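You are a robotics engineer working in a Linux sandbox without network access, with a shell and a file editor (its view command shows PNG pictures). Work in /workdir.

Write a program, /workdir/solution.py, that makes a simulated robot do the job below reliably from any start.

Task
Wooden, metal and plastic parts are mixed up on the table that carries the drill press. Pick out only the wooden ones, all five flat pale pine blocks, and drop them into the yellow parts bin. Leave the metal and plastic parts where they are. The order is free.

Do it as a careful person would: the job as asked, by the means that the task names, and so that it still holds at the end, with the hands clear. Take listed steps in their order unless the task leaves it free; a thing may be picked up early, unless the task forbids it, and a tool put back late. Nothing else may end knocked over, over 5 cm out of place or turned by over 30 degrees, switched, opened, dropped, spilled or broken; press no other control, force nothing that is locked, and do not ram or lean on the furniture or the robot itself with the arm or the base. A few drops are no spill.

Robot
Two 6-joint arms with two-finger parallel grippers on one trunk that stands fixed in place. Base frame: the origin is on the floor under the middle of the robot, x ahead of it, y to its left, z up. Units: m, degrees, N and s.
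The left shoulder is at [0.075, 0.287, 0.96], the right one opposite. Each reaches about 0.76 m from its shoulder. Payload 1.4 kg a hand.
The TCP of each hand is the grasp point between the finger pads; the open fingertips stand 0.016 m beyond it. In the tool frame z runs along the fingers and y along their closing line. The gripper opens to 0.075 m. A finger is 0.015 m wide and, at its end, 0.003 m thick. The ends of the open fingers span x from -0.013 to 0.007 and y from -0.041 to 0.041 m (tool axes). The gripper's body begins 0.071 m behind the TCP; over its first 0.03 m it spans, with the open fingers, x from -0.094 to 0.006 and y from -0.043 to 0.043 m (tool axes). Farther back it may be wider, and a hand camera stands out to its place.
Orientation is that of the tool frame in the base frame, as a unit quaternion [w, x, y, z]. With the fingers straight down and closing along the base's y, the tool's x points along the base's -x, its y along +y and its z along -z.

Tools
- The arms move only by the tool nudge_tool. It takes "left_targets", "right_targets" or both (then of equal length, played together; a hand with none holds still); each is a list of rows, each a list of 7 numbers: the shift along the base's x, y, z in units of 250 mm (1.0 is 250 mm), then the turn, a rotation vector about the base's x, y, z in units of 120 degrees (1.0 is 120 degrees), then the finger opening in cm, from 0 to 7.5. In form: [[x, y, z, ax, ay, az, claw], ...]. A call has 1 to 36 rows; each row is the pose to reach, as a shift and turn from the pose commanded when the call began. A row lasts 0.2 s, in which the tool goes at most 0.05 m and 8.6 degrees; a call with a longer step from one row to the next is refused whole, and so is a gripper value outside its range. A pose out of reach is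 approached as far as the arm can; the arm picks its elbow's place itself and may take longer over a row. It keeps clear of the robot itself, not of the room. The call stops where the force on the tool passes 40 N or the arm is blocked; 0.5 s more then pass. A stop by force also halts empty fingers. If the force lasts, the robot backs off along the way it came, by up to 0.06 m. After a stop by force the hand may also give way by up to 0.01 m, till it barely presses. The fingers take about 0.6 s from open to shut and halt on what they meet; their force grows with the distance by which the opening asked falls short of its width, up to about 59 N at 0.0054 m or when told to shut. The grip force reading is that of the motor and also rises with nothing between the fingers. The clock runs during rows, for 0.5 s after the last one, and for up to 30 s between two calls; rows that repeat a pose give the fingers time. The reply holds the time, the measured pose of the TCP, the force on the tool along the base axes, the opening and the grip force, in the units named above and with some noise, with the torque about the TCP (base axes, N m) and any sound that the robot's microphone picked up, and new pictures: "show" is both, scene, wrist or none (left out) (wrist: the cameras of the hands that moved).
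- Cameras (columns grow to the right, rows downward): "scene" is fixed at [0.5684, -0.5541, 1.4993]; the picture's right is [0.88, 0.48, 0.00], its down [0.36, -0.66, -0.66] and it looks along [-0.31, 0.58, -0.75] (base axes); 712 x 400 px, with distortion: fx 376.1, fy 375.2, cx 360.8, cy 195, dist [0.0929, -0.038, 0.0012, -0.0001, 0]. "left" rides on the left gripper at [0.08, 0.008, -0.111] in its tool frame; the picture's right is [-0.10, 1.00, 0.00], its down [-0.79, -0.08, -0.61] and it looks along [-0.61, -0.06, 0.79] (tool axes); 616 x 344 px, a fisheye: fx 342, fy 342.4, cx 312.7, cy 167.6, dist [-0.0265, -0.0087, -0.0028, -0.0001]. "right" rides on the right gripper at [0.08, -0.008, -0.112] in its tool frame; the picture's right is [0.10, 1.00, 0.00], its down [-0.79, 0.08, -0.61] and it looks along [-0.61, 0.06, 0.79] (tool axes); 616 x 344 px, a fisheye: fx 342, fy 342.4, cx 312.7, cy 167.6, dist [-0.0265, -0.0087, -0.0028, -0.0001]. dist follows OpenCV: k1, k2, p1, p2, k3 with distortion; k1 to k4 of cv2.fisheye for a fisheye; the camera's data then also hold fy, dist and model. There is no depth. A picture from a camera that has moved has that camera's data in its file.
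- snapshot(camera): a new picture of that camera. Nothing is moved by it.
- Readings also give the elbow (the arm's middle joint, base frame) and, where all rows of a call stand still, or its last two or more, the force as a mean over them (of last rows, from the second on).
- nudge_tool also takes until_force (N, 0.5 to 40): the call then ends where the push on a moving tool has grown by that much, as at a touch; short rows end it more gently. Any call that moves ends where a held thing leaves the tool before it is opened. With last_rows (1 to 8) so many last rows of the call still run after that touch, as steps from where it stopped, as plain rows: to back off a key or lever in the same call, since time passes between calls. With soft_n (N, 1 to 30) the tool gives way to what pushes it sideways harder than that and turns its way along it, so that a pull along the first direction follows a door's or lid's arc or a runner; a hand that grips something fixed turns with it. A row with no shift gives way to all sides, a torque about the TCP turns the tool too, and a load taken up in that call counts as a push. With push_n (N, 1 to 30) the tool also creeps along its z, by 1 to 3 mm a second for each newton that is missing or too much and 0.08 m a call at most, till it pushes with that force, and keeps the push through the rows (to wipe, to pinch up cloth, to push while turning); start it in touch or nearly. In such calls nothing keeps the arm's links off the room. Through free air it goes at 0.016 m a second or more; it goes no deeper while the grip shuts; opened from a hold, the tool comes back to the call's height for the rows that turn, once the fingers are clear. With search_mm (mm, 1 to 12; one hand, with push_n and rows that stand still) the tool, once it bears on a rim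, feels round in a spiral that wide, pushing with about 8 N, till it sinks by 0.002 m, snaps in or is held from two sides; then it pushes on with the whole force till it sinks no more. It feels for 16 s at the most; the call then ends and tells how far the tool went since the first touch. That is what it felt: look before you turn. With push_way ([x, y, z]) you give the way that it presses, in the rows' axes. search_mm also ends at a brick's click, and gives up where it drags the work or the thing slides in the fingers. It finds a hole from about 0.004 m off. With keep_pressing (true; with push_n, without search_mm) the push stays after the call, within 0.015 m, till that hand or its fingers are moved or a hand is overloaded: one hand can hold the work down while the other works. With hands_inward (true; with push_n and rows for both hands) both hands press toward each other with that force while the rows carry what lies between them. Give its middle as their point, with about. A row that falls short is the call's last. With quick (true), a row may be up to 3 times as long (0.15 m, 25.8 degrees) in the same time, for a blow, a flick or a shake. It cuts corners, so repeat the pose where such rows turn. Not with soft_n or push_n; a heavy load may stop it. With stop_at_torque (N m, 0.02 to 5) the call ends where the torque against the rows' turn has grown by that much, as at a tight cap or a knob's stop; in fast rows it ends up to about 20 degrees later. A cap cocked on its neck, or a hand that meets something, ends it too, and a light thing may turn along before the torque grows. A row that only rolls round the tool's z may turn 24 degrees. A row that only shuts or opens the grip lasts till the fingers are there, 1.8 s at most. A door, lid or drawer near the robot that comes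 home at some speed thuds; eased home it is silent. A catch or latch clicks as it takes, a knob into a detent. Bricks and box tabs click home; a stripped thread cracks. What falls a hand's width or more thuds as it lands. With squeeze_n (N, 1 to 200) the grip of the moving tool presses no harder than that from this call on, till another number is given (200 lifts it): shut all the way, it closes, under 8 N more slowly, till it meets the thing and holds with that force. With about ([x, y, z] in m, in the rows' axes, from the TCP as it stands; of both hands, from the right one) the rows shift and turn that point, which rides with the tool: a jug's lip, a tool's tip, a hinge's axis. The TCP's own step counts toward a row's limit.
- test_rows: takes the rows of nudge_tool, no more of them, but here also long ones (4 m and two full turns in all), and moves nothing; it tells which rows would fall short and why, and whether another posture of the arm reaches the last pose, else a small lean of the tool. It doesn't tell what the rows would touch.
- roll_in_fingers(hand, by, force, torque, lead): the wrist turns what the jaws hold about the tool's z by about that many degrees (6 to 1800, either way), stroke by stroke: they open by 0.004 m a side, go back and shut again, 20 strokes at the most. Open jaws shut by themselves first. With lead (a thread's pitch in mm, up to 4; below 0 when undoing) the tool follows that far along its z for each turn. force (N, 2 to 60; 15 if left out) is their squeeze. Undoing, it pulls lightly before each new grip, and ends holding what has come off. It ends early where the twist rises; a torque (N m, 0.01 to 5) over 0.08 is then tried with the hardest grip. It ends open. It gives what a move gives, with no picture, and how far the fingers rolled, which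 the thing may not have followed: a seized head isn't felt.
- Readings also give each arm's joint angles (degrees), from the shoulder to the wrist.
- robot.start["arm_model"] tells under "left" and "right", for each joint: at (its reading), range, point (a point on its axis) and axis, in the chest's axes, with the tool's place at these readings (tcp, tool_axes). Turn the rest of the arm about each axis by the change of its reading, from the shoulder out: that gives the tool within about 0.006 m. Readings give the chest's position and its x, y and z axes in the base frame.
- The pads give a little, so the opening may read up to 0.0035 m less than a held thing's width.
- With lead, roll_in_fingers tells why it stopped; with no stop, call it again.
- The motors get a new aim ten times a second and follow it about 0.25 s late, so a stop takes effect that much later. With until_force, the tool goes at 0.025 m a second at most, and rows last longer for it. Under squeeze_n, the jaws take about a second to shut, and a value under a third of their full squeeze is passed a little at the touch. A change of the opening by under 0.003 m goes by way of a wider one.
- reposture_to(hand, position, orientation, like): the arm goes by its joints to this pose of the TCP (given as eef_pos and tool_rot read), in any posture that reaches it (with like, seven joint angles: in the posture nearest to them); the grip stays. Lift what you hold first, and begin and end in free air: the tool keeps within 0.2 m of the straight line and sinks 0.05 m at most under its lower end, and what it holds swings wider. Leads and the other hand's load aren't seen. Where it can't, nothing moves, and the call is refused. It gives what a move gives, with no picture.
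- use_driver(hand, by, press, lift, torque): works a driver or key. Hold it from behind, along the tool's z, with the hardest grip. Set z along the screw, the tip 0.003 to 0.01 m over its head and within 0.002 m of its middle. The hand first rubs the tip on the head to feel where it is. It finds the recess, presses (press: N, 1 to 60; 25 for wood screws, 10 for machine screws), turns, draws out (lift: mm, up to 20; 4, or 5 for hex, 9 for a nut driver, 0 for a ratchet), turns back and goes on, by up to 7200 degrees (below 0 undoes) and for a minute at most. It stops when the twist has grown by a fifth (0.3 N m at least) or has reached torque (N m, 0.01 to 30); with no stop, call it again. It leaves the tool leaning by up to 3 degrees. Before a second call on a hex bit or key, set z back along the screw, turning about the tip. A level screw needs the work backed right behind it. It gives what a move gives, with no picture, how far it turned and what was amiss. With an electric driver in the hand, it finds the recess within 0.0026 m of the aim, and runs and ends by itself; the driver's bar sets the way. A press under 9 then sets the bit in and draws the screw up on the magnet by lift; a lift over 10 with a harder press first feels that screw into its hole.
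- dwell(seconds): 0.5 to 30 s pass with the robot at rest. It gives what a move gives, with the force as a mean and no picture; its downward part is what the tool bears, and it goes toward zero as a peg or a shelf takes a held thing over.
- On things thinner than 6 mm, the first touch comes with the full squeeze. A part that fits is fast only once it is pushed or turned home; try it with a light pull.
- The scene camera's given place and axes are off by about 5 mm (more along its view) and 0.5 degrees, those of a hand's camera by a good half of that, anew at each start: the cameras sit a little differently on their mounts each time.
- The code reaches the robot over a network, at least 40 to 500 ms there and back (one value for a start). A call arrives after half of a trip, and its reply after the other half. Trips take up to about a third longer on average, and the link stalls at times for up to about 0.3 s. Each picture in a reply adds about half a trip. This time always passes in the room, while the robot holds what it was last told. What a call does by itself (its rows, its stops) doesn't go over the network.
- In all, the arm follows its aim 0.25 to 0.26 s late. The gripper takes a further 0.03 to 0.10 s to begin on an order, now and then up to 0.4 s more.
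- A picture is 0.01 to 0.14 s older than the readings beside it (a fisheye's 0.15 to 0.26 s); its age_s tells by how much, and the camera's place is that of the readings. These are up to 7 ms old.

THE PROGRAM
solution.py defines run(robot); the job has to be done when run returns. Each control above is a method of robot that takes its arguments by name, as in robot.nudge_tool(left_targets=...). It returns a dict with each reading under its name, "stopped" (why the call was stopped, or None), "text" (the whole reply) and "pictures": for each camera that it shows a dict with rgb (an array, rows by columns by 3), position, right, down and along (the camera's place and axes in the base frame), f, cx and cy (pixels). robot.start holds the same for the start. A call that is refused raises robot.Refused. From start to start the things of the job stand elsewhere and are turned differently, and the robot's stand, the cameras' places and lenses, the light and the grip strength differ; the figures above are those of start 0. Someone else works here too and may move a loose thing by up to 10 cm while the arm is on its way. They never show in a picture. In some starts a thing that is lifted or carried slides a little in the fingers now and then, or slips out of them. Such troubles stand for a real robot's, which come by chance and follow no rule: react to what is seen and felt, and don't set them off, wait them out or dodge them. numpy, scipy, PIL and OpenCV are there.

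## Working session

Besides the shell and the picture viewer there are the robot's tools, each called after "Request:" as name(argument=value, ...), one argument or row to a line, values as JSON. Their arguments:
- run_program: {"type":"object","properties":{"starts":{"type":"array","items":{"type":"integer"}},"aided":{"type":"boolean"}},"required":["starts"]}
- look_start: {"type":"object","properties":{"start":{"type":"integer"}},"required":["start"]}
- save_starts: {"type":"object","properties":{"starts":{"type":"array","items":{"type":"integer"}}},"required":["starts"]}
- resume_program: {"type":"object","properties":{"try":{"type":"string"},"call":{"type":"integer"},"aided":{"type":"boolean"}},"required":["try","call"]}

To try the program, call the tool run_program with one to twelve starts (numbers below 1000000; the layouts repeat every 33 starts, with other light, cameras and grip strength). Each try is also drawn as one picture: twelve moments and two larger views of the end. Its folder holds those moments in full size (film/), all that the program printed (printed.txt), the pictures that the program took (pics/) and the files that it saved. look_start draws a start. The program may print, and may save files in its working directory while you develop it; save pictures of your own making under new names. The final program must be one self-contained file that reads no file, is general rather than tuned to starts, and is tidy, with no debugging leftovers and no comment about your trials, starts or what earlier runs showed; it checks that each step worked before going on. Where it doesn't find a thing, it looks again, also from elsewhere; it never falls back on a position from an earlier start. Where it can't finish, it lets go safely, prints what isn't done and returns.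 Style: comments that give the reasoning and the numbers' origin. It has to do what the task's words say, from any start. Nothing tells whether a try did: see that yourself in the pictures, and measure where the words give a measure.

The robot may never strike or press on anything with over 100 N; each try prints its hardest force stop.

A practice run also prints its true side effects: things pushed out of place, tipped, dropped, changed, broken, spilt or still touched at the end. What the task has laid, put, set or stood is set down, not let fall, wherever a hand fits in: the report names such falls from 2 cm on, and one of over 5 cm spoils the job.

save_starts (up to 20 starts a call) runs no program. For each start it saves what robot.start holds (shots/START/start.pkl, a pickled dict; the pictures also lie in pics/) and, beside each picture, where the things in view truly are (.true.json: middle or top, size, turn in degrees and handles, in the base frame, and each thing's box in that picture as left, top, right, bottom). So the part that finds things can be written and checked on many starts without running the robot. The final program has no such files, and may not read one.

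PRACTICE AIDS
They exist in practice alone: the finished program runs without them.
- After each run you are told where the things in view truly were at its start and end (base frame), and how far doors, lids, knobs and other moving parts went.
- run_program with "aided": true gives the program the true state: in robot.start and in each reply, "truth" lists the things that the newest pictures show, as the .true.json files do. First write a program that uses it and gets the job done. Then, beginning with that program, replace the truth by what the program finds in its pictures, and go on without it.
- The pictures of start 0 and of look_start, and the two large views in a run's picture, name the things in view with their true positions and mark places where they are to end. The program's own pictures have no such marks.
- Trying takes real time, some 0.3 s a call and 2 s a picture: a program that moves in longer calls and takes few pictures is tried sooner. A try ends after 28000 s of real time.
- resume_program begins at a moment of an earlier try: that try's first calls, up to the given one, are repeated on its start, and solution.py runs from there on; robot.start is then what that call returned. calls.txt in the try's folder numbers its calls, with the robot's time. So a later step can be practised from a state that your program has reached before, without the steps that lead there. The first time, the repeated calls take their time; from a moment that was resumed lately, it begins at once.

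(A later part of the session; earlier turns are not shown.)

View /workdir/pics/w4.png

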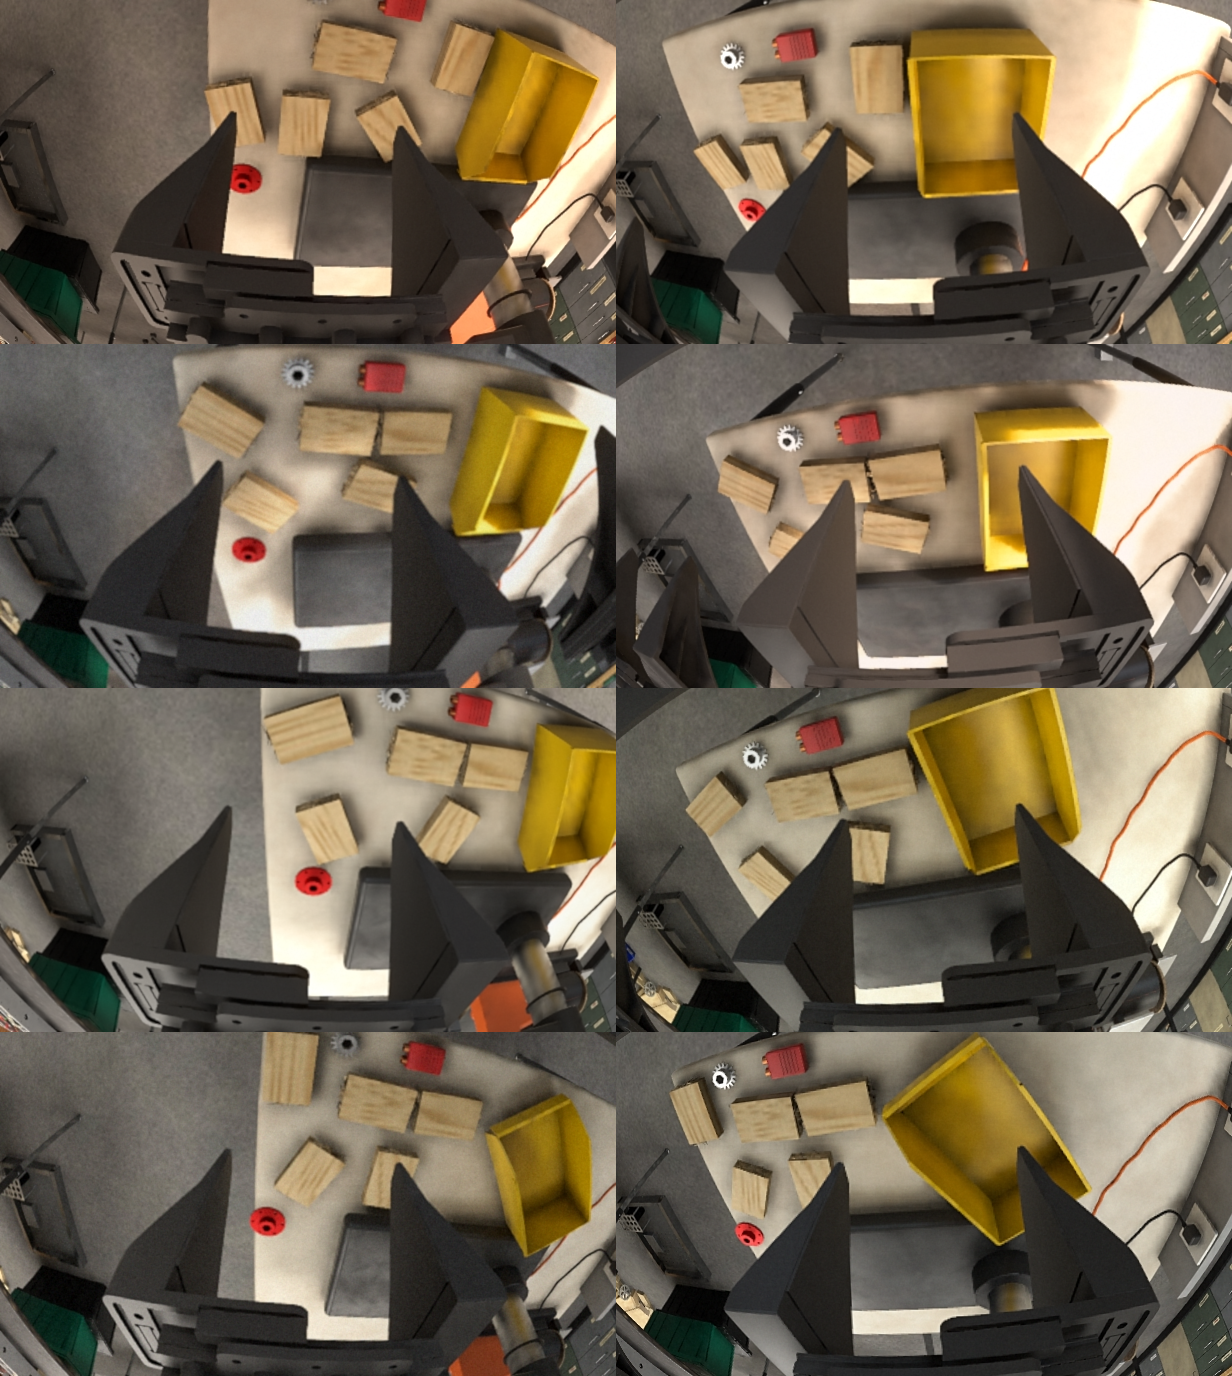

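```bash
mkdir -p /workdir/dev; cd /workdir; cat > dev/common.py <<'E'
import pickle, json, numpy as np, cv2
from scipy.spatial.transform import Rotation as Rot
def load(i):
    s=pickle.load(open(f'/workdir/shots/{i}/start.pkl','rb'))
    tr={c:[t for t in json.load(open(f'/workdir/shots/{i}/pics/000_{c}.true.json'))['things']] for c in ('scene','left','right')}
    return s,tr
def things(tr):
    th={}
    for c in tr:
        for t in tr[c]:
            if 'size' in t: th[(t['name'],tuple(t['centre']))]=t
    return list(th.values())
def proj(p,X,R=None,pos=None):
    if R is None: R=np.array([p['right'],p['down'],p['along']]).T
    if pos is None: pos=np.array(p['position'])
    Y=(np.asarray(X,float)-pos)@R
    d=p['dist']
    if p['model']=='fisheye':
        r=np.hypot(Y[...,0],Y[...,1])+1e-12; t=np.arctan2(r,Y[...,2]); t2=t*t
        s=t*(1+t2*(d[0]+t2*(d[1]+t2*(d[2]+t2*d[3]))))/r
        x,y=Y[...,0]*s,Y[...,1]*s
    else:
        a,b=Y[...,0]/Y[...,2],Y[...,1]/Y[...,2]; r2=a*a+b*b; k=1+r2*(d[0]+r2*(d[1]+r2*d[4]))
        x=a*k+2*d[2]*a*b+d[3]*(r2+2*a*a); y=b*k+d[2]*(r2+2*b*b)+2*d[3]*a*b
    return np.stack([p['f']*x+p['cx'],p['fy']*y+p['cy']],-1)
def ray(p,uv):
    K=np.array([[p['f'],0,p['cx']],[0,p['fy'],p['cy']],[0,0,1]])
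    uv=np.array(uv,float).reshape(-1,1,2)
    if p['model']=='fisheye': n=cv2.fisheye.undistortPoints(uv,K,np.array(p['dist']))
    else: n=cv2.undistortPoints(uv,K,np.array(p['dist']))
    n=np.c_[n.reshape(-1,2),np.ones(len(n))]
    R=np.array([p['right'],p['down'],p['along']]).T
    n=n@R.T
    return n/np.linalg.norm(n,axis=1,keepdims=True)
def onplane(p,uv,z):
    r=ray(p,uv); o=np.array(p['position'])
    return o+r*((z-o[2])/r[:,2])[:,None]
def corners(t):
    c=np.array(t['centre']); s=np.array(t['size'])/2
    R=Rot.from_euler('z',t['yaw'],degrees=True).as_matrix()
    return np.array([c+R@(s*[a,b,z]) for z in (1,-1) for a,b in((1,1),(-1,1),(-1,-1),(1,-1))])
E
cat > dev/camerr.py <<'E'
from common import *
from scipy.optimize import least_squares
np.set_printoptions(precision=1,suppress=True)
for i in range(20):
    s,tr=load(i)
    out=f'{i:2d}'
    for c in ('scene','left','right'):
        p=s['pictures'][c]; R0=np.array([p['right'],p['down'],p['along']]).T
        ts=[t for t in tr[c] if t['name'] in('pine blank','parts bin') and 'box' in t]
        def f(x):
            R=Rot.from_rotvec(x[:3]).as_matrix()@R0; pos=p['position']+x[3:]
            r=[]
            for t in ts:
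                uv=proj(p,corners(t),R,pos); r+=list(np.r_[uv.min(0),uv.max(0)]-t['box'])
            return np.array(r)
        o=least_squares(f,np.zeros(6),loss='soft_l1')
        out+=f' | {c[0]} rot {np.degrees(o.x[:3])} mm {o.x[3:]*1000} rms {np.sqrt(np.mean(f(np.zeros(6))**2)):.1f}->{np.sqrt(np.mean(o.fun**2)):.1f}'
    print(out)
E
cd dev; python3 camerr.py
```

```text
 0 | s rot [-0.2  0.6 -0.3] mm [7.5 0.8 3.5] rms 1.3->1.1 | l rot [0.8 0.2 3. ] mm [ -9.7   8.7 -16.1] rms 14.8->4.1 | r rot [ 0.5  2.2 -0.2] mm [  4.8 -14.1  -6.7] rms 10.5->3.0
 1 | s rot [-1.   0.8 -0.5] mm [  5.7   3.6 -16.8] rms 5.8->1.9 | l rot [ 0.1 -3.6  1.4] mm [-12.2  -8.7 -15.6] rms 9.6->6.9 | r rot [-1.2 -1.8  0.6] mm [ 1.   4.2 -8.3] rms 5.8->3.8
 2 | s rot [ 0.1 -0.2  0.4] mm [-0.3  4.1 -0.3] rms 3.6->3.0 | l rot [-1.7 -3.7 -1.1] mm [-7.2 -5.4 -6.8] rms 16.5->5.0 | r rot [ 0.9 -5.9 -2.3] mm [-28.9  -8.1 -29. ] rms 10.5->2.6
 3 | s rot [-0.1  1.6 -0.4] mm [30.3  7.9 14.8] rms 10.0->9.2 | l rot [-1.5 -2.7 -2.2] mm [-18.   10.4 -30.3] rms 8.0->4.6 | r rot [ 0.5 -5.3 -2.7] mm [-33.4  -1.4 -27.4] rms 8.0->4.7
 4 | s rot [-0.6  1.3 -0.5] mm [23.1  8.4 -1.2] rms 9.7->9.5 | l rot [-0.1 -4.1  2. ] mm [ -5.5   1.6 -23.6] rms 13.3->4.7 | r rot [ 3.  -6.5  0.5] mm [-36.5  -9.5 -21.6] rms 9.8->3.7
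 5 | s rot [ 0.4  0.9 -0.3] mm [20.6 -5.1  8.7] rms 9.8->9.2 | l rot [-0.3  1.4 -1.9] mm [ 5.4  6.2 -5.3] rms 8.0->7.4 | r rot [ 5.3 -5.1 -4.9] mm [-18.    1.1 -21.8] rms 17.7->3.9
 6 | s rot [-0.   1.3 -0.1] mm [ 7.5  9.5 -1.6] rms 4.4->1.4 | l rot [ 2.   0.5 -5.7] mm [ 3.5 10.2  0.8] rms 12.2->4.3 | r rot [ 1.3 -4.5 -3.5] mm [-27.6  -9.5 -25.5] rms 11.7->6.0
 7 | s rot [0.2 0.3 0.6] mm [0.7 0.6 3.2] rms 3.6->2.8 | l rot [ 1.2 -6.   2.6] mm [-25.2 -21.4 -25.7] rms 9.6->3.8 | r rot [-1.4  0.8  0.9] mm [-5.7  1.7 -0.9] rms 8.1->2.7
 8 | s rot [ 0.2  1.4 -0.1] mm [3.3 3.  8.7] rms 8.6->6.0 | l rot [-2.3 -3.3 -1.6] mm [ -5.3   7.1 -20.4] rms 9.2->2.9 | r rot [ 1.9 -0.8  0.6] mm [-11.5 -13.3 -15.7] rms 7.3->5.5
 9 | s rot [0.1 4.3 0.5] mm [ 58.3  -0.9 -27.3] rms 3.1->2.0 | l rot [ 2.8 -1.9  0.6] mm [ -9.1  -7.8 -13.9] rms 9.5->1.8 | r rot [ 1.9 -4.6  3.8] mm [ -6.6 -36.1 -27.6] rms 9.6->2.7
10 | s rot [ 0.5 -0.4 -0.6] mm [ -8.9  -3.4 -11.4] rms 1.6->0.7 | l rot [ 1.4 -1.4 -0.8] mm [ 1.1 -2.6 -7.8] rms 4.7->2.6 | r rot [2.2 2.9 2.4] mm [  6.6 -12.9  10.3] rms 11.4->3.3
11 | s rot [ 0.3  0.5 -0.4] mm [ -4.2 -11.1  -4.9] rms 1.5->0.5 | l rot [-1.7 -2.  -1.8] mm [  0.4  -1.  -15.3] rms 11.9->7.2 | r rot [ 1.1 -4.6  3.3] mm [-24.4 -18.1 -27.8] rms 6.1->4.9
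12 | s rot [ 0.4 -0.2 -0.5] mm [ 2.2 -5.5 10.4] rms 1.8->0.9 | l rot [ 0.3 -3.3 -1. ] mm [-12.8  -6.8 -13.7] rms 8.1->4.3 | r rot [ 4.9 -6.8  2.5] mm [-22.1 -22.7 -35.2] rms 12.8->2.6
13 | s rot [ 0.7  0.2 -0.6] mm [ 6.9 -6.7 18.3] rms 4.9->4.7 | l rot [ 1.7  0.9 -3.5] mm [ 4.1  8.1 -6.6] rms 9.9->4.9 | r rot [ 3.2 -3.7 -1.1] mm [ -6.1 -12.1 -22.3] rms 10.9->5.0
14 | s rot [1.1 1.7 0.2] mm [ 39.4 -23.   -9.6] rms 4.4->1.2 | l rot [-0.1 -6.6 -1.9] mm [-35.7  -4.4 -32.8] rms 10.8->7.6 | r rot [ 0.   3.5 -1.7] mm [  0.5 -15.8  -8.9] rms 18.9->6.9
15 | s rot [ 0.6  0.3 -0.4] mm [  2.4   4.3 -16.8] rms 2.1->0.9 | l rot [-1.5 -2.  -0.8] mm [ -3.4   1.9 -11.8] rms 10.0->7.1 | r rot [ 0.4 -1.4  3.7] mm [ -4.6 -21.7 -13.8] rms 9.3->7.8
16 | s rot [-2.8  3.  -0.3] mm [42.3 40.4 19.5] rms 5.5->4.5 | l rot [ 1.5  2.2 -1.5] mm [10.5  7.   0. ] rms 15.1->12.0 | r rot [-3.4  3.   0.7] mm [ 7.8 -8.5 -9. ] rms 20.9->2.5
17 | s rot [-0.6  1.3  0.1] mm [20.3  1.3 -9.1] rms 6.7->5.3 | l rot [-4.1 -4.7  2.7] mm [-14.6  -6.3 -17. ] rms 18.7->5.2 | r rot [ 2.8 -4.5 -1.3] mm [-15.   -5.3 -30.8] rms 9.0->4.9
18 | s rot [0.5 1.8 0.2] mm [34.8  3.8 -3.6] rms 4.5->0.9 | l rot [ 2.  -1.2  2.4] mm [ -0.7 -25.1  -7.3] rms 7.1->4.5 | r rot [ 3.9 -5.9  0.8] mm [-19.2 -22.7 -34.7] rms 9.8->5.4
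19 | s rot [ 0.3  0.8 -0.2] mm [  7.4 -15.9   1.8] rms 6.7->6.2 | l rot [ 1.6 -0.6  2.2] mm [-0.1 -2.8 -4. ] rms 10.7->3.2 | r rot [ 4.2 -2.3  3.6] mm [-11.7 -34.  -20.1] rms 9.4->7.7
```

```bash
cd /workdir; python3 -c "
import cv2, numpy as np
a=cv2.imread('shots/10/pics/000_scene.png')[0:400,230:712]
b=cv2.imread('shots/8/pics/000_scene.png')[0:260,0:482]
cv2.imwrite('pics/z.png',cv2.resize(np.vstack([a,b]),None,fx=2,fy=2,interpolation=cv2.INTER_CUBIC))
"
```

```text
(no output)
```

View /workdir/pics/z.png

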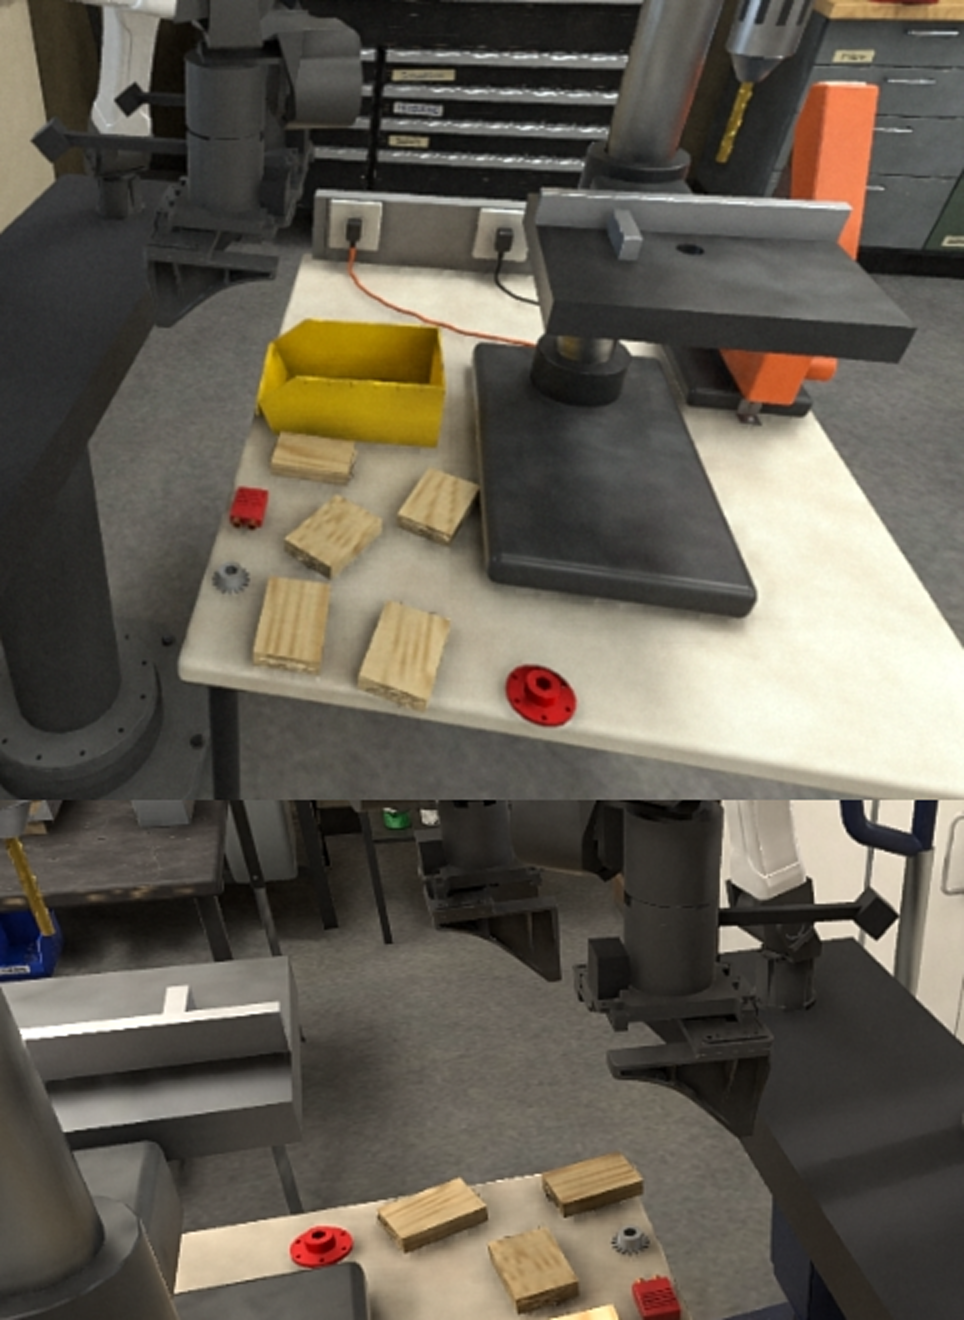

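```bash
cd /workdir/dev; sed -i "s/in('pine blank','parts bin')/in('pine blank',)/" camerr.py; python3 camerr.py | cut -c1-220 | head -12
cat > tri.py <<'E'
from common import *
np.set_printoptions(precision=3,suppress=True)
off={8:(0.65,-0.04),10:(0.70,-0.09),11:(0.70,-0.04),0:(0.70,-0.04),1:(0.75,-0.04),7:(0.65,-0.09),6:(0.65,-0.09)}
def tri(obs):
    A=np.zeros((3,3));b=np.zeros(3);L=[]
    for i,uv in obs:
        p=load(i)[0]['pictures']['scene']; r=ray(p,[uv])[0]; o=p['position']-np.r_[off[i],0]
        M=np.eye(3)-np.outer(r,r);A+=M;b+=M@o;L.append((M,o))
    X=np.linalg.solve(A,b); return X,np.array([np.linalg.norm(M@(X-o)) for M,o in L])
print('ptable corner top near,-y',tri([(10,(505,151)),(8,(144.5,78.5)),(1,(200,43)),(7,(205,36)),(0,(488,230))]))
print('ptable corner bottom near,-y',tri([(10,(503,166.5)),(0,(486,243))]))
print('ptable corner top near,+y',tri([(8,(146,150)),(1,(167,163))]))
print('ptable corner bot near,+y',tri([(8,(150,170)),(1,(175,175))]))
for i,uv in[(10,(475,284)),(0,(459,313)),(1,(236,170)),(1,(193,390)),(10,(467,173))]:
    print('base',i,onplane(load(i)[0]['pictures']['scene'],[uv],0.73)[0]-np.r_[off[i],0])
for i,uv in[(10,(320,335)),(0,(316,299)),(6,(270,299)),(10,(380,130))]:
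    print('table',i,onplane(load(i)[0]['pictures']['scene'],[uv],0.70)[0]-np.r_[off[i],0])
E
python3 tri.py
```

```text
 0 | s rot [ 0.2 -0.6 -0.1] mm [-8.2 -2.9  1.6] rms 0.8->0.7 | l rot [-0.7  0.1  3.1] mm [ -7.7  17.7 -25.7] rms 15.1->2.6 | r rot [-0.5  2.3  0. ] mm [ 5.9 -7.7 -6. ] rms 11.1->3.1
 1 | s rot [-2.5  1.3 -0.6] mm [ 12.6  32.3 -26.3] rms 5.6->1.7 | l rot [-1.3 -3.6  0.5] mm [ -4.1   1.4 -26.8] rms 10.4->7.4 | r rot [-0.5 -2.7  0.6] mm [ -2.9   0.4 -14.9] rms 5.7->1.4
 2 | s rot [ 0.2 -0.6  0.7] mm [-4.5  5.8 -1.7] rms 3.4->2.7 | l rot [-4.4 -5.4 -0.7] mm [-15.4   7.8 -30.6] rms 15.1->3.4 | r rot [-0.3 -4.7 -2. ] mm [-22.2  -1.1 -20.4] rms 9.2->1.8
 3 | s rot [-0.1 -0.8  0.5] mm [-11.7  13.8  25.3] rms 4.7->4.1 | l rot [-1.6 -0.1 -1.7] mm [ -5.7  10.2 -17.1] rms 7.7->1.6 | r rot [-1.5 -4.2 -2.4] mm [-27.1   9.8 -19.2] rms 6.9->4.0
 4 | s rot [ 0.3 -0.4 -0.2] mm [-0.  -0.6 16.1] rms 6.8->6.9 | l rot [-0.2 -3.8  2. ] mm [ -2.9   1.6 -24. ] rms 12.7->1.8 | r rot [ 0.5 -3.6  0.7] mm [-18.4   6.2  -8.2] rms 8.4->2.7
 5 | s rot [-0.3 -0.  -0. ] mm [ 3.2 -1.2 -4.3] rms 2.3->0.8 | l rot [-2.  -0.8 -1.3] mm [ -6.2  12.  -26.5] rms 8.3->6.4 | r rot [ 5.6 -4.4 -4. ] mm [-14.3  -5.1 -17.9] rms 14.5->2.1
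 6 | s rot [-0.1 -1.1  0. ] mm [-29.   11.2   7. ] rms 4.6->1.4 | l rot [-0.6  0.1 -5.5] mm [  5.2  22.5 -19.9] rms 12.0->2.1 | r rot [-0.8 -2.6 -3.5] mm [-16.4   4.  -12.4] rms 8.7->2.1
 7 | s rot [-1.3 -0.5  0.8] mm [-11.    9.2 -27.1] rms 2.8->1.3 | l rot [-1.2 -6.2  1. ] mm [-15.   -4.8 -43.4] rms 10.3->4.2 | r rot [-0.3 -0.1  1.1] mm [-11.4  -6.9  -6.2] rms 8.1->1.4
 8 | s rot [ 0.2  0.7 -0.1] mm [-5.8  1.8  8.1] rms 6.5->2.2 | l rot [-2.2 -4.3 -0.7] mm [-16.3   3.6 -23.2] rms 8.6->2.9 | r rot [ 1.3 -1.9  0.6] mm [-18.5  -9.5 -18.9] rms 5.9->1.9
 9 | s rot [-1.5  1.9  0.6] mm [25.1 22.7 -6. ] rms 2.1->0.4 | l rot [ 2.1 -1.3 -0.1] mm [  0.1  -1.6 -18.4] rms 10.0->2.0 | r rot [ 0.1 -6.6  2.6] mm [-20.4 -17.  -37.7] rms 10.3->1.7
10 | s rot [ 0.3 -0.6 -0.7] mm [-11.9  -2.5  -9.7] rms 1.6->0.7 | l rot [ 1.1 -1.8 -1.3] mm [  3.1   0.1 -14.5] rms 4.7->2.6 | r rot [1.2 1.2 1.5] mm [-2.3 -0.6 -3. ] rms 10.2->1.7
11 | s rot [ 0.3 -0.1 -0.3] mm [-15.4  -7.6  -4.1] rms 1.6->0.5 | l rot [-2.3 -2.6 -0.7] mm [ -8.8  -0.8 -17.1] rms 10.0->5.8 | r rot [-0.5 -1.7  3.7] mm [ -7.4  -9.4 -13.6] rms 6.0->4.3
ptable corner top near,-y (array([-0.117, -0.112,  1.028]), array([0.006, 0.009, 0.011, 0.007, 0.01 ]))
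ptable corner bottom near,-y (array([-0.123, -0.134,  1.015]), array([0.003, 0.003]))
ptable corner top near,+y (array([-0.112,  0.12 ,  1.033]), array([0.002, 0.002]))
ptable corner bot near,+y (array([-0.11 ,  0.114,  1.   ]), array([0.003, 0.003]))
base 10 [-0.121 -0.097  0.73 ]
base 0 [-0.114 -0.114  0.73 ]
base 1 [-0.105 -0.088  0.73 ]
base 1 [-0.115  0.328  0.73 ]
base 10 [-0.122  0.324  0.73 ]
table 10 [-0.395 -0.243  0.7  ]
table 0 [-0.406 -0.222  0.7  ]
table 6 [-0.386 -0.243  0.7  ]
table 10 [-0.406  0.619  0.7  ]
```

```bash
cd /workdir; cat > solution.py <<'E'
import numpy as np, pickle
from scipy.spatial.transform import Rotation as Rot
np.set_printoptions(precision=4,suppress=True,linewidth=200)
DOWN=Rot.from_matrix(np.diag([-1.,1,-1]))
LOG=[]
def rq(q): return Rot.from_quat([q[1],q[2],q[3],q[0]])
class Arm:
    def __init__(s,robot,h):
        s.r=robot;s.h=h;s.p=np.array(robot.start[h+'_eef_pos']);s.R=rq(robot.start[h+'_tool_rot']);s.w=7.5
    def go(s,p,R,w=None,step=0.03,hold=1,**kw):
        if w is not None: s.w=w
        d=np.array(p)-s.p; rv=(R*s.R.inv()).as_rotvec(degrees=True)
        n=int(max(1,np.ceil(np.linalg.norm(d)/step),np.ceil(np.linalg.norm(rv)/7)))
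        rows=[list(d*k/n/0.25)+list(rv*k/n/120)+[s.w] for k in list(range(1,n+1))+[n]*hold]
        o=s.r.nudge_tool(**{s.h+'_targets':rows},**kw)
        s.p=np.array(p,float);s.R=R
        LOG.append((s.h,s.p,R.as_matrix(),o))
        h=s.h
        print(len(LOG),h,'t',o['time'],'cmd',s.p,'err mm',(np.array(o[h+'_eef_pos'])-s.p)*1000,'deg',np.round((rq(o[h+'_tool_rot'])*R.inv()).as_rotvec(degrees=True),1),'F',o[h+'_contact_force'],'w',o[h+'_width'],o[h+'_finger_force'],'q',o[h+'_joint angles'],o['stopped'])
        return o
def yawR(y): return Rot.from_euler('z',y,degrees=True)*DOWN
def run(robot):
    print(robot.start['truth'])
    T=robot.start['truth']
    if isinstance(T,dict): T=T.get('things',T)
    bl=[t for t in T if t['name']=='pine blank']
    R=Arm(robot,'right');L=Arm(robot,'left')
    o=L.go(L.p,L.R); print(o['text']); print(o.keys())
    L.go([0.28,0.3,0.95],yawR(0))
    bl.sort(key=lambda t:np.hypot(t['centre'][0]-0.06,t['centre'][1]+0.3))
    for b in bl[:3]:
        x,y,_=b['centre']; az=np.degrees(np.arctan2(y+0.3,x-0.06)); yaw=(b['yaw']-az+90)%180-90+az
        for z in (0.88,0.80,0.75):
            R.go([x,y,z],yawR(yaw),show='both' if z==0.75 else 'wrist')
        R.go([x,y,0.88],yawR(yaw),show='wrist')
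    print(robot.test_rows(right_targets=[[0.2,0.2,0,0,0,0,7.5],[0.4,1.5,0,0,0,0,7.5]]))
    pickle.dump((robot.start,LOG),open('log.pkl','wb'))
E
```

```text
(no output)
```

Request:
run_program(
  starts=[0],
  aided=true,
)

```text
start 0: the program ran to its end; ended at 24 s after 15 calls; force stops 0; side effects: none; picture: runs/002_start0/film.png
truly, at the start (base frame, m): pine blank middle [0.346, -0.241, 0.709], turned 172.0 degrees; parts bin middle [0.44, 0.186, 0.745], turned 90.0 degrees; pine blank middle [0.447, 0.049, 0.709], turned -44.0 degrees; pine blank middle [0.4, -0.074, 0.709], turned 85.0 degrees; pine blank middle [0.5, -0.219, 0.709], turned 79.0 degrees; pine blank middle [0.504, -0.074, 0.709], turned 9.0 degrees; sprocket middle [0.33, -0.124, 0.707], turned 90.0 degrees; battery connector middle [0.33, -0.024, 0.708], turned 90.0 degrees; wheel hub middle [0.62, -0.204, 0.709], turned 90.0 degrees
truly, at the end (base frame, m): pine blank middle [0.346, -0.241, 0.709], turned 172.0 degrees; parts bin middle [0.44, 0.186, 0.745], turned 90.0 degrees; pine blank middle [0.447, 0.049, 0.709], turned -44.0 degrees; pine blank middle [0.4, -0.074, 0.709], turned 85.0 degrees; pine blank middle [0.5, -0.219, 0.709], turned 79.0 degrees; pine blank middle [0.504, -0.074, 0.709], turned 9.0 degrees; wheel hub middle [0.62, -0.204, 0.709], turned 90.0 degrees; sprocket middle [0.33, -0.124, 0.707], turned 90.0 degrees; drill press plug middle [0.39, 0.555, 0.772], turned 0.0 degrees; battery connector middle [0.33, -0.024, 0.708], turned 90.0 degrees; drill bit middle [0.7, -0.04, 1.209], turned to 0.0 degrees (shut 0.0, open 360.0); drill press cord middle [0.529, 0.405, 0.706]; drill press quill middle [0.7, -0.04,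 1.284], slid to 0.0 (shut 0.0, open 0.085)
truly, parts that move: drill bit turns from 0 (shut) to 360 (open) degrees: 0 at the start, 0 to 0 on the way, 0 at the end; drill press quill slides from 0 (shut) to 85 (open) mm: 0 at the start, 0 to 0 on the way, 0 at the end
 pose is now the measured one
14 right t 23.6 cmd [ 0.5   -0.219  0.88 ] err mm [-14.2  42.1  93.4] deg [ 1.4 -4.   5.4] F [-10.5, -3.5, -6.0] w 0.075 0.1 q [21.2, 42.4, 0.0, 47.7, 85.6, 89.9, -63.3] None
{'stopped': None, 'text': 'right hand would fall short: row 1, 2 (row 1: joint 4 at its end (1 is at the shoulder); short by 0.067 m and 0.0 degrees; no clear posture reaches the last pose from here)', 'right hand would fall short': 'row 1, 2 (row 1: joint 4 at its end (1 is at the shoulder); short by 0.067 m and 0.0 degrees; no clear posture reaches the last pose from here)', 'truth': [{'name': 'pine blank', 'centre': [0.346, -0.241, 0.709], 'size': [0.09, 0.06, 0.019], 'yaw': 172.0, 'tilt': 0, 'foot_top_z': [0.7, 0.719]}, {'name': 'parts bin', 'centre': [0.44, 0.186, 0.745], 'size': [0.14, 0.22, 0.09], 'yaw': 90.0, 'tilt': 0, 'foot_top_z': [0.7, 0.79]}, {'name': 'pine blank', 'centre': [0.447, 0.049, 0.709], 'size': [0.09, 0.06, 0.019], 'yaw': -44.0, 'tilt': 0, 'foot_top_z': [0.7, 0.719]}, {'name': 'pine blank', 'centre': [0.4, -0.074, 0.709], 'size': [0.09, 0.06, 0.019], 'yaw': 85.0, 'tilt': 0, 'foot_top_z': [0.7, 0.719]}, {'name': 'pine blank', 'centre': [0.5, -0.219, 0.709], 'size': [0.09, 0.06, 0.019], 'yaw': 79.0, 'tilt': 0, 'foot_top_z': [0.7, 0.719]}, {'name': 'pine blank', 'centre': [0.504, -0.074, 0.709], 'size': [0.09, 0.06, 0.019], 'yaw': 9.0, 'tilt': 0, 'foot_top_z': [0.7, 0.719]}, {'name': 'wheel hub', 'centre': [0.62, -0.204, 0.709], 'size': [0.058, 0.058, 0.018], 'yaw': 90.0, 'tilt':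 0, 'foot_top_z': [0.7, 0.718]}, {'name': 'sprocket', 'centre': [0.33, -0.124, 0.707], 'size': [0.038, 0.038, 0.014], 'yaw': 90.0, 'tilt': 0, 'foot_top_z': [0.7, 0.714]}, {'name': 'drill press plug', 'centre': [0.39, 0.555, 0.772], 'size': [0.026, 0.034, 0.045], 'yaw': 0.0, 'tilt': 90, 'foot_top_z': [0.755, 0.789]}, {'name': 'battery connector', 'centre': [0.33, -0.024, 0.708], 'size': [0.048, 0.036, 0.016], 'yaw': 90.0, 'tilt': 0, 'foot_top_z': [0.7, 0.716]}, {'name': 'drill bit', 'centre': [0.7, -0.04, 1.209], 'moves': 'turns', 'axis': [0.0, 0.0, -1.0], 'pivot': [0.7, -0.04, 1.2], 'now': 0.0, 'shut_open': [0.0, 360.0]}, {'name': 'drill press cord', 'centre': [0.529, 0.405, 0.706], 'corners': [[0.389, 0.534, 0.709], [0.7, 0.285, 0.72], [0.707, 0.311, 0.711], [0.391, 0.545, 0.727]], 'top_z': 0.741}, {'name': 'drill press quill', 'centre': [0.7, -0.04, 1.284], 'moves': 'slides', 'axis': [0.0, 0.0, -1.0], 'now': 0.0, 'shut_open': [0.0, 0.085]}], 'pictures': {}}
```

```bash
cd /workdir; ls runs/002_start0 runs/002_start0/pics | head -30; sed -n '2,$p' runs/002_start0/printed.txt | cut -c1-260 | head -60
```

```text
runs/002_start0:
calls.txt
film
film.png
log.pkl
pics
printed.txt
solution.py

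runs/002_start0/pics:
000_left.json
000_left.png
000_right.json
000_right.png
000_scene.json
000_scene.png
003_right.json
003_right.png
005_right.json
005_right.png
006_right.json
006_right.png
006_scene.json
006_scene.png
007_right.json
007_right.png
008_right.json
008_right.png
010_right.json
010_right.png
1 left t 0.9 cmd [0.2599 0.0837 1.0294] err mm [ 0.2 -0.1  0. ] deg [0. 0. 0.] F [0.1, -0.7, 0.0] w 0.075 0.1 q [41.3, 12.1, 0.0, 79.8, 87.1, 89.4, 41.2] None
time: 0.9
left_eef_pos: [0.2601, 0.0836, 1.0294]
left_tool_rot: [0.004, 0.001, 1.0, -0.01]
left_contact_force: [0.1, -0.7, 0.0]
left_mean force: [-0.21, 0.04, -0.01]
left_torque: [-0.01, -0.03, 0.0]
left_width: 0.075
left_finger_force: 0.1
left_joint angles: [41.3, 12.1, 0.0, 79.8, 87.1, 89.4, 41.2]
left_elbow: [0.117, 0.25, 1.2179]
right_eef_pos: [0.2961, -0.1529, 0.9819]
right_tool_rot: [0.002, -0.001, 1.0, 0.004]
right_contact_force: [-0.8, 0.6, -0.4]
right_mean force: [-0.19, -0.11, -0.32]
right_torque: [0.0, 0.0, 0.03]
right_width: 0.075
right_finger_force: 0.0
right_joint angles: [27.5, 9.3, 0.0, 94.1, 76.2, 89.6, 27.4]
right_elbow: [0.1149, -0.271, 1.2211]
left joints allow a turn about the tool's z of: [170.0, -70.0]
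chest position: [-0.0001, -0.0001, 0.96]
chest axes: [[1.0, 0.0, 0.0], [0.0, 1.0, 0.0], [0.0, 0.0, 1.0]]
dict_keys(['stopped', 'text', 'time', 'left_eef_pos', 'left_tool_rot', 'left_contact_force', 'left_mean force', 'left_torque', 'left_width', 'left_finger_force', 'left_joint angles', 'left_elbow', 'right_eef_pos', 'right_tool_rot', 'right_contact_force', 'righ
2 left t 3.3 cmd [0.28 0.3  0.95] err mm [-0.1  0.9  2.1] deg [ 0.5 -0.5  0.2] F [-1.8, -1.3, 0.2] w 0.075 0.0 q [0.1, -1.8, 0.0, 112.7, 68.6, 90.5, 0.3] None
3 right t 5.1 cmd [ 0.346 -0.241  0.88 ] err mm [1.3 2.8 3.6] deg [ 0.1 -0.8 -0.1] F [-0.7, 0.3, 1.2] w 0.075 0.1 q [9.6, 16.6, 0.0, 107.6, 54.9, 90.1, 17.7] None
4 right t 6.5 cmd [ 0.346 -0.241  0.8  ] err mm [3.3 2.  3.4] deg [ 0.1 -0.8 -0.3] F [-0.3, 0.9, 2.0] w 0.075 0.2 q [9.4, 25.5, 0.0, 115.9, 37.8, 90.1, 17.7] None
5 right t 7.7 cmd [ 0.346 -0.241  0.75 ] err mm [3.3 0.  3.5] deg [ 0.1 -0.8 -0.3] F [-0.1, -0.5, 1.8] w 0.075 0.1 q [9.0, 33.1, 0.0, 118.5, 27.6, 90.1, 17.3] None
6 right t 9.6 cmd [ 0.346 -0.241  0.88 ] err mm [-1.9 -0.4 -4.6] deg [-0.2  0.7 -0.1] F [0.9, 0.4, -1.7] w 0.075 0.1 q [9.1, 18.0, 0.0, 108.1, 54.6, 90.0, 17.2] None
7 right t 13.2 cmd [ 0.4   -0.074  0.88 ] err mm [ 1.  -1.8  2.8] deg [ 0.4 -0.1 -0.8] F [-4.7, -4.0, -1.2] w 0.075 0.1 q [37.7, 39.1, 0.0, 74.0, 66.4, 89.8, -46.5] None
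8 right t 14.6 cmd [ 0.4   -0.074  0.8  ] err mm [2.4 1.2 6.3] deg [ 0.5 -0.4 -0.8] F [-0.5, 0.5, 1.6] w 0.075 0.1 q [37.9, 44.7, 0.0, 82.5, 52.1, 89.8, -46.3] None
9 right t 15.8 cmd [ 0.4   -0.074  0.75 ] err mm [1.6 1.2 5.5] deg [ 0.7 -0.4 -0.5] F [1.1, 1.2, 0.9] w 0.075 0.0 q [38.0, 50.0, 0.0, 85.7, 43.5, 89.8, -46.5] None
10 right t 17.7 cmd [ 0.4   -0.074  0.88 ] err mm [-2.2 -4.2 -8.9] deg [-0.5  0.8 -0.3] F [1.4, 0.0, -2.6] w 0.075 0.0 q [37.8, 40.1, 0.0, 75.4, 65.5, 89.8, -46.9] None
11 right t 19.7 cmd [ 0.5   -0.219  0.88 ] err mm [-36.1  29.1  13.2] deg [-1.6  5.   5. ] F [-16.8, 5.7, 1.2] w 0.075 0.0 q [20.6, 44.9, 0.0, 62.6, 77.7, 90.0, -63.4] None
12 right t 20.9 cmd [ 0.5   -0.219  0.8  ] err mm [-33.   32.2  85.7] deg [-0.8  2.6  5.2] F [1.9, 1.7, 2.0] w 0.075 0.1 q [20.9, 43.3, 0.0, 66.7, 72.8, 90.0, -63.3] stopped in row 4 (right hand): the arm was blocked (forearm on something outside); the command
13 right t 22.2 cmd [ 0.5   -0.219  0.75 ] err mm [-24.   38.  124.4] deg [ 0.4 -1.2  5.4] F [0.6, 0.5, 1.0] w 0.075 0.0 q [21.1, 42.0, 0.0, 71.1, 65.7, 90.0, -63.2] stopped in row 3 (right hand): the arm was blocked (forearm on something outside); the command
14 right t 23.6 cmd [ 0.5   -0.219  0.88 ] err mm [-14.2  42.1  93.4] deg [ 1.4 -4.   5.4] F [-10.5, -3.5, -6.0] w 0.075 0.1 q [21.2, 42.4, 0.0, 47.7, 85.6, 89.9, -63.3] None
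{'stopped': None, 'text': 'right hand would fall short: row 1, 2 (row 1: joint 4 at its end (1 is at the shoulder); short by 0.067 m and 0.0 degrees; no clear posture reaches the last pose from here)', 'right hand would fall short': 'row 1, 2 (row 1: joint 4 a
```

View /workdir/runs/002_start0/film.png

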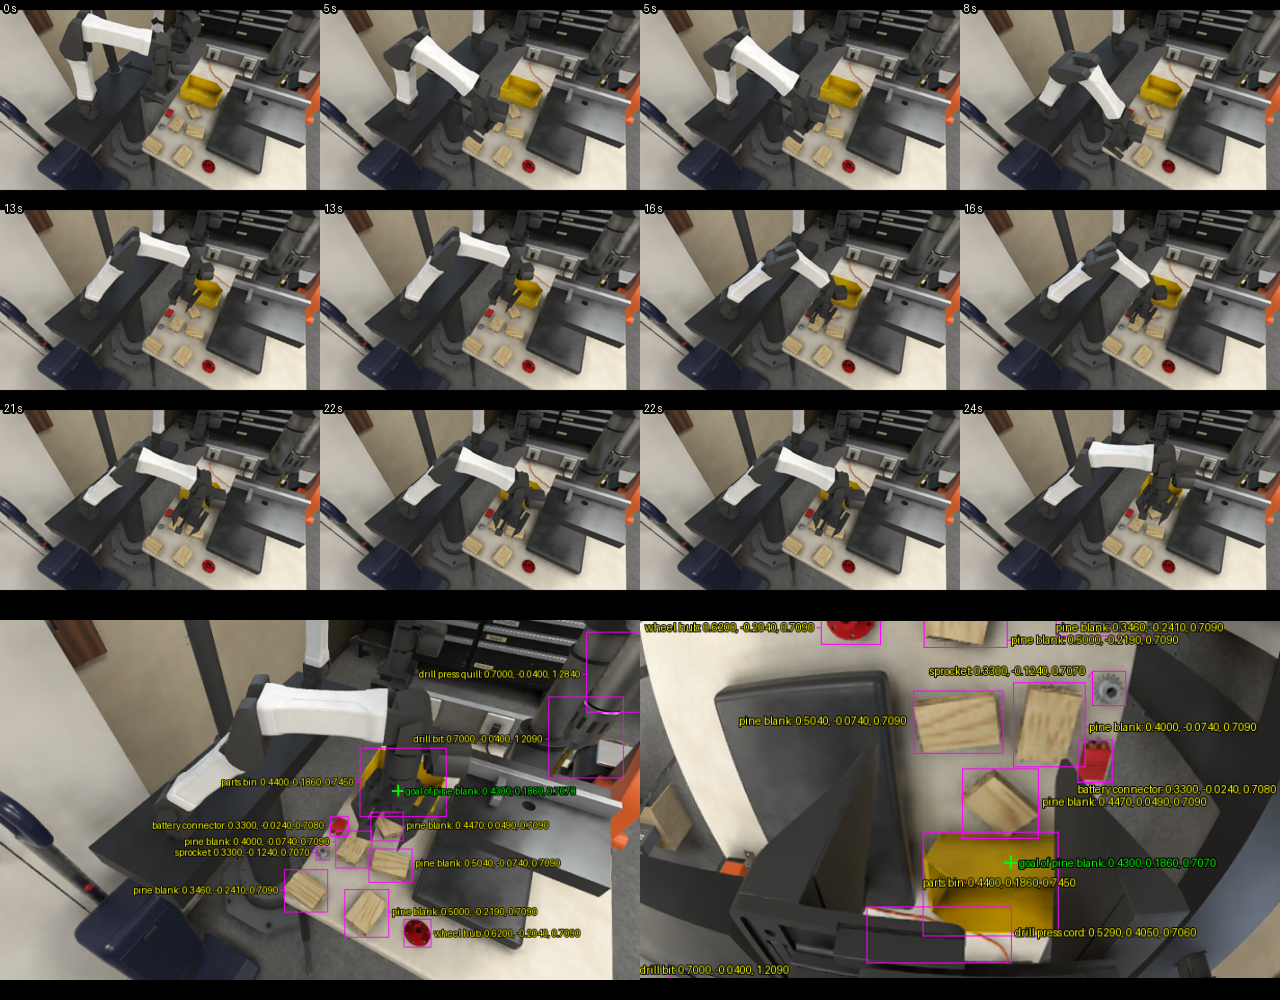

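```bash
cd /workdir; ls runs/002_start0/film runs/002_start0/pics | tr '\n' ' '; grep -o "stopped in row.*" runs/002_start0/printed.txt | cut -c1-300; cat runs/002_start0/calls.txt | cut -c1-200 | head -4
```

```text
runs/002_start0/film: 00_0s.png 01_5s.png 02_5s.png 03_8s.png 04_13s.png 05_13s.png 06_16s.png 07_16s.png 08_21s.png 09_22s.png 10_22s.png 11_24s.png  runs/002_start0/pics: 000_left.json 000_left.png 000_right.json 000_right.png 000_scene.json 000_scene.png 003_right.json 003_right.png 005_right.json 005_right.png 006_right.json 006_right.png 006_scene.json 006_scene.png 007_right.json 007_right.png 008_right.json 008_right.png 010_right.json 010_right.png 011_right.json 011_right.png 011_scene.json 011_scene.png 012_right.json 012_right.png 013_right.json 013_right.png 014_right.json 014_right.png 016_right.json 016_right.png 016_scene.json 016_scene.png 017_right.json 017_right.png stopped in row 4 (right hand): the arm was blocked (forearm on something outside); the commanded pose is now the measured one
stopped in row 3 (right hand): the arm was blocked (forearm on something outside); the commanded pose is now the measured one
1 0.9 s nudge_tool
2 3.3 s nudge_tool
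3 5.1 s nudge_tool
4 6.5 s nudge_tool
```

```bash
cd /workdir; python3 - <<'E'
src=open('solution.py').read()
head=src[:src.index('def run(robot)')]
open('dev/exp_head.py','w').write(head)
open('solution.py','w').write(head+'''
def run(robot):
    R=Arm(robot,'right');L=Arm(robot,'left')
    p=robot.start['pictures']['scene']
    d=p['along']+p['right']*(290-p['cx'])/p['f']+p['down']*(290-p['cy'])/p['f']; d/=np.linalg.norm(d)
    x=np.array([-1.,0,0]); x-=d*(x@d); x/=np.linalg.norm(x); y=-d; z=np.cross(x,y)
    R0=Rot.from_matrix(np.c_[x,y,z])
    c=p['position']+d*0.40
    print(c,z)
    L.go([0.30,0.25,0.98],yawR(0))
    for roll,w in((0,7.5),(90,7.5),(90,6),(-90,7.5)):
        if roll==-90: L.go(c+R0.apply([0.044,0,0.05]),R0)
        Rr=R0*Rot.from_euler('z',roll,degrees=True)
        L.go(c+Rr.apply([0.044,0,0.05]),Rr,w,hold=3,show='both')
    L.go(c+R0.apply([0.06,-0.1,0.11]),R0,hold=3,show='both')
    pickle.dump((robot.start,LOG),open('log.pkl','wb'))
''')
E
```

```text
(no output)
```

Request:
run_program(
  starts=[7],
  aided=true,
)

```text
start 7: the program ran to its end; ended at 22 s after 7 calls; force stops 0; side effects: none; picture: runs/003_start7/film.png
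truly, at the start (base frame, m): pine blank middle [0.318, -0.292, 0.709], turned -180.0 degrees; parts bin middle [0.398, 0.106, 0.745], turned -53.0 degrees; pine blank middle [0.35, -0.077, 0.709], turned 93.0 degrees; pine blank middle [0.35, -0.177, 0.709], turned 85.0 degrees; pine blank middle [0.467, -0.252, 0.709], turned 151.0 degrees; pine blank middle [0.462, -0.135, 0.709], turned -3.0 degrees; sprocket middle [0.28, -0.227, 0.707], turned 90.0 degrees; battery connector middle [0.28, -0.127, 0.708], turned 90.0 degrees; wheel hub middle [0.57, -0.307, 0.709], turned 90.0 degrees; drill bit middle [0.65, -0.09, 1.209], turned to 0.0 degrees (shut 0.0, open 360.0)
truly, at the end (base frame, m): pine blank middle [0.318, -0.292, 0.709], turned -180.0 degrees; parts bin middle [0.398, 0.106, 0.745], turned -53.0 degrees; pine blank middle [0.35, -0.077, 0.709], turned 93.0 degrees; pine blank middle [0.35, -0.177, 0.709], turned 85.0 degrees; pine blank middle [0.467, -0.252, 0.709], turned 151.0 degrees; pine blank middle [0.462, -0.135, 0.709], turned -3.0 degrees; drill press plug middle [0.34, 0.505, 0.772], turned 0.0 degrees; drill press cord middle [0.479, 0.355, 0.706]; sprocket middle [0.28, -0.227, 0.707], turned 90.0 degrees; belt sander plug middle [0.58, 0.505, 0.772], turned 0.0 degrees; battery connector middle [0.28, -0.127, 0.708], turned 90.0 degrees; belt sander cord middle [0.663, 0.422, 0.708]; wheel hub middle [0.57, -0.307, 0.709], turned 90.0 degrees; drill bit middle [0.65, -0.09, 1.209], turned to 0.0 degrees (shut 0.0, open 360.0)
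truly, parts that move: drill bit turns from 0 (shut) to 360 (open) degrees: 0 at the start, 0 to 0 on the way, 0 at the end
[0.3883 0.38   1.0767] [ 0.      0.7504 -0.6609]
1 left t 2.2 cmd [0.3  0.25 0.98] err mm [ 0.5  0.7 -0.7] deg [0.3 0.1 0.2] F [2.1, -1.3, 0.8] w 0.075 0.0 q [10.0, 3.7, 0.0, 101.0, 75.5, 90.3, 10.2] None
2 left t 4.8 cmd [0.3444 0.4156 1.0416] err mm [-2.9659 -1.9269 -0.7809] deg [-0.6 -0.1  0.2] F [-3.5, 1.0, -1.9] w 0.075 0.0 q [1.4, 12.2, 0.0, 89.3, 80.2, 138.1, 6.0] None
3 left t 8.6 cmd [0.3855 0.4465 1.0766] err mm [ 2.1375 -1.6083 -2.4438] deg [-0.2  0.1 -0.1] F [2.2, -2.0, 0.8] w 0.075 0.1 q [1.5, 13.2, 0.0, 88.5, 79.9, 138.4, -84.3] None
4 left t 10.3 cmd [0.3855 0.4465 1.0766] err mm [ 2.0375 -1.6083 -2.4438] deg [-0.1  0.2 -0.1] F [2.6, -0.8, 1.6] w 0.06 0.0 q [1.5, 13.2, 0.0, 88.6, 79.9, 138.5, -84.3] None
5 left t 13.8 cmd [0.3444 0.4156 1.0416] err mm [ 0.9341 -0.5269 -1.6809] deg [-0.1  0.6 -0.4] F [-2.9, 1.4, -1.0] w 0.06 0.1 q [1.4, 13.1, 0.0, 88.7, 79.9, 138.6, 5.1] None
6 left t 17.5 cmd [0.3911 0.3885 1.0107] err mm [-0.3892  0.8356 -1.0404] deg [-0.   0.5  0.1] F [-1.0, 0.9, -0.9] w 0.075 0.1 q [1.1, 13.2, 0.0, 88.4, 80.4, 138.6, 95.5] None
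7 left t 21.4 cmd [0.3348 0.394  0.9263] err mm [1.2074 0.0819 3.4335] deg [ 0.  -0.5  0.4] F [0.2, -0.3, 0.8] w 0.075 0.1 q [5.1, 16.6, 0.0, 109.8, 59.3, 138.4, 12.0] None
```

```bash
cd /workdir/dev; cat > outl.py <<'E'
from common import *
st,LOG=pickle.load(open('../runs/003_start7/log.pkl','rb'))
ims=[]
for k in (1,2,5,6):
    o=LOG[k][3]; p=o['pictures']['scene']
    im=(255*(p['rgb'][...,::-1]/255.)**0.55).astype(np.uint8)
    ims.append(cv2.resize(im[:,110:490],None,fx=1.75,fy=1.75,interpolation=cv2.INTER_CUBIC))
cv2.imwrite('../pics/z.png',np.vstack([np.hstack(ims[:2]),np.hstack(ims[2:])]))
E
python3 outl.py
```

```text
(no output)
```

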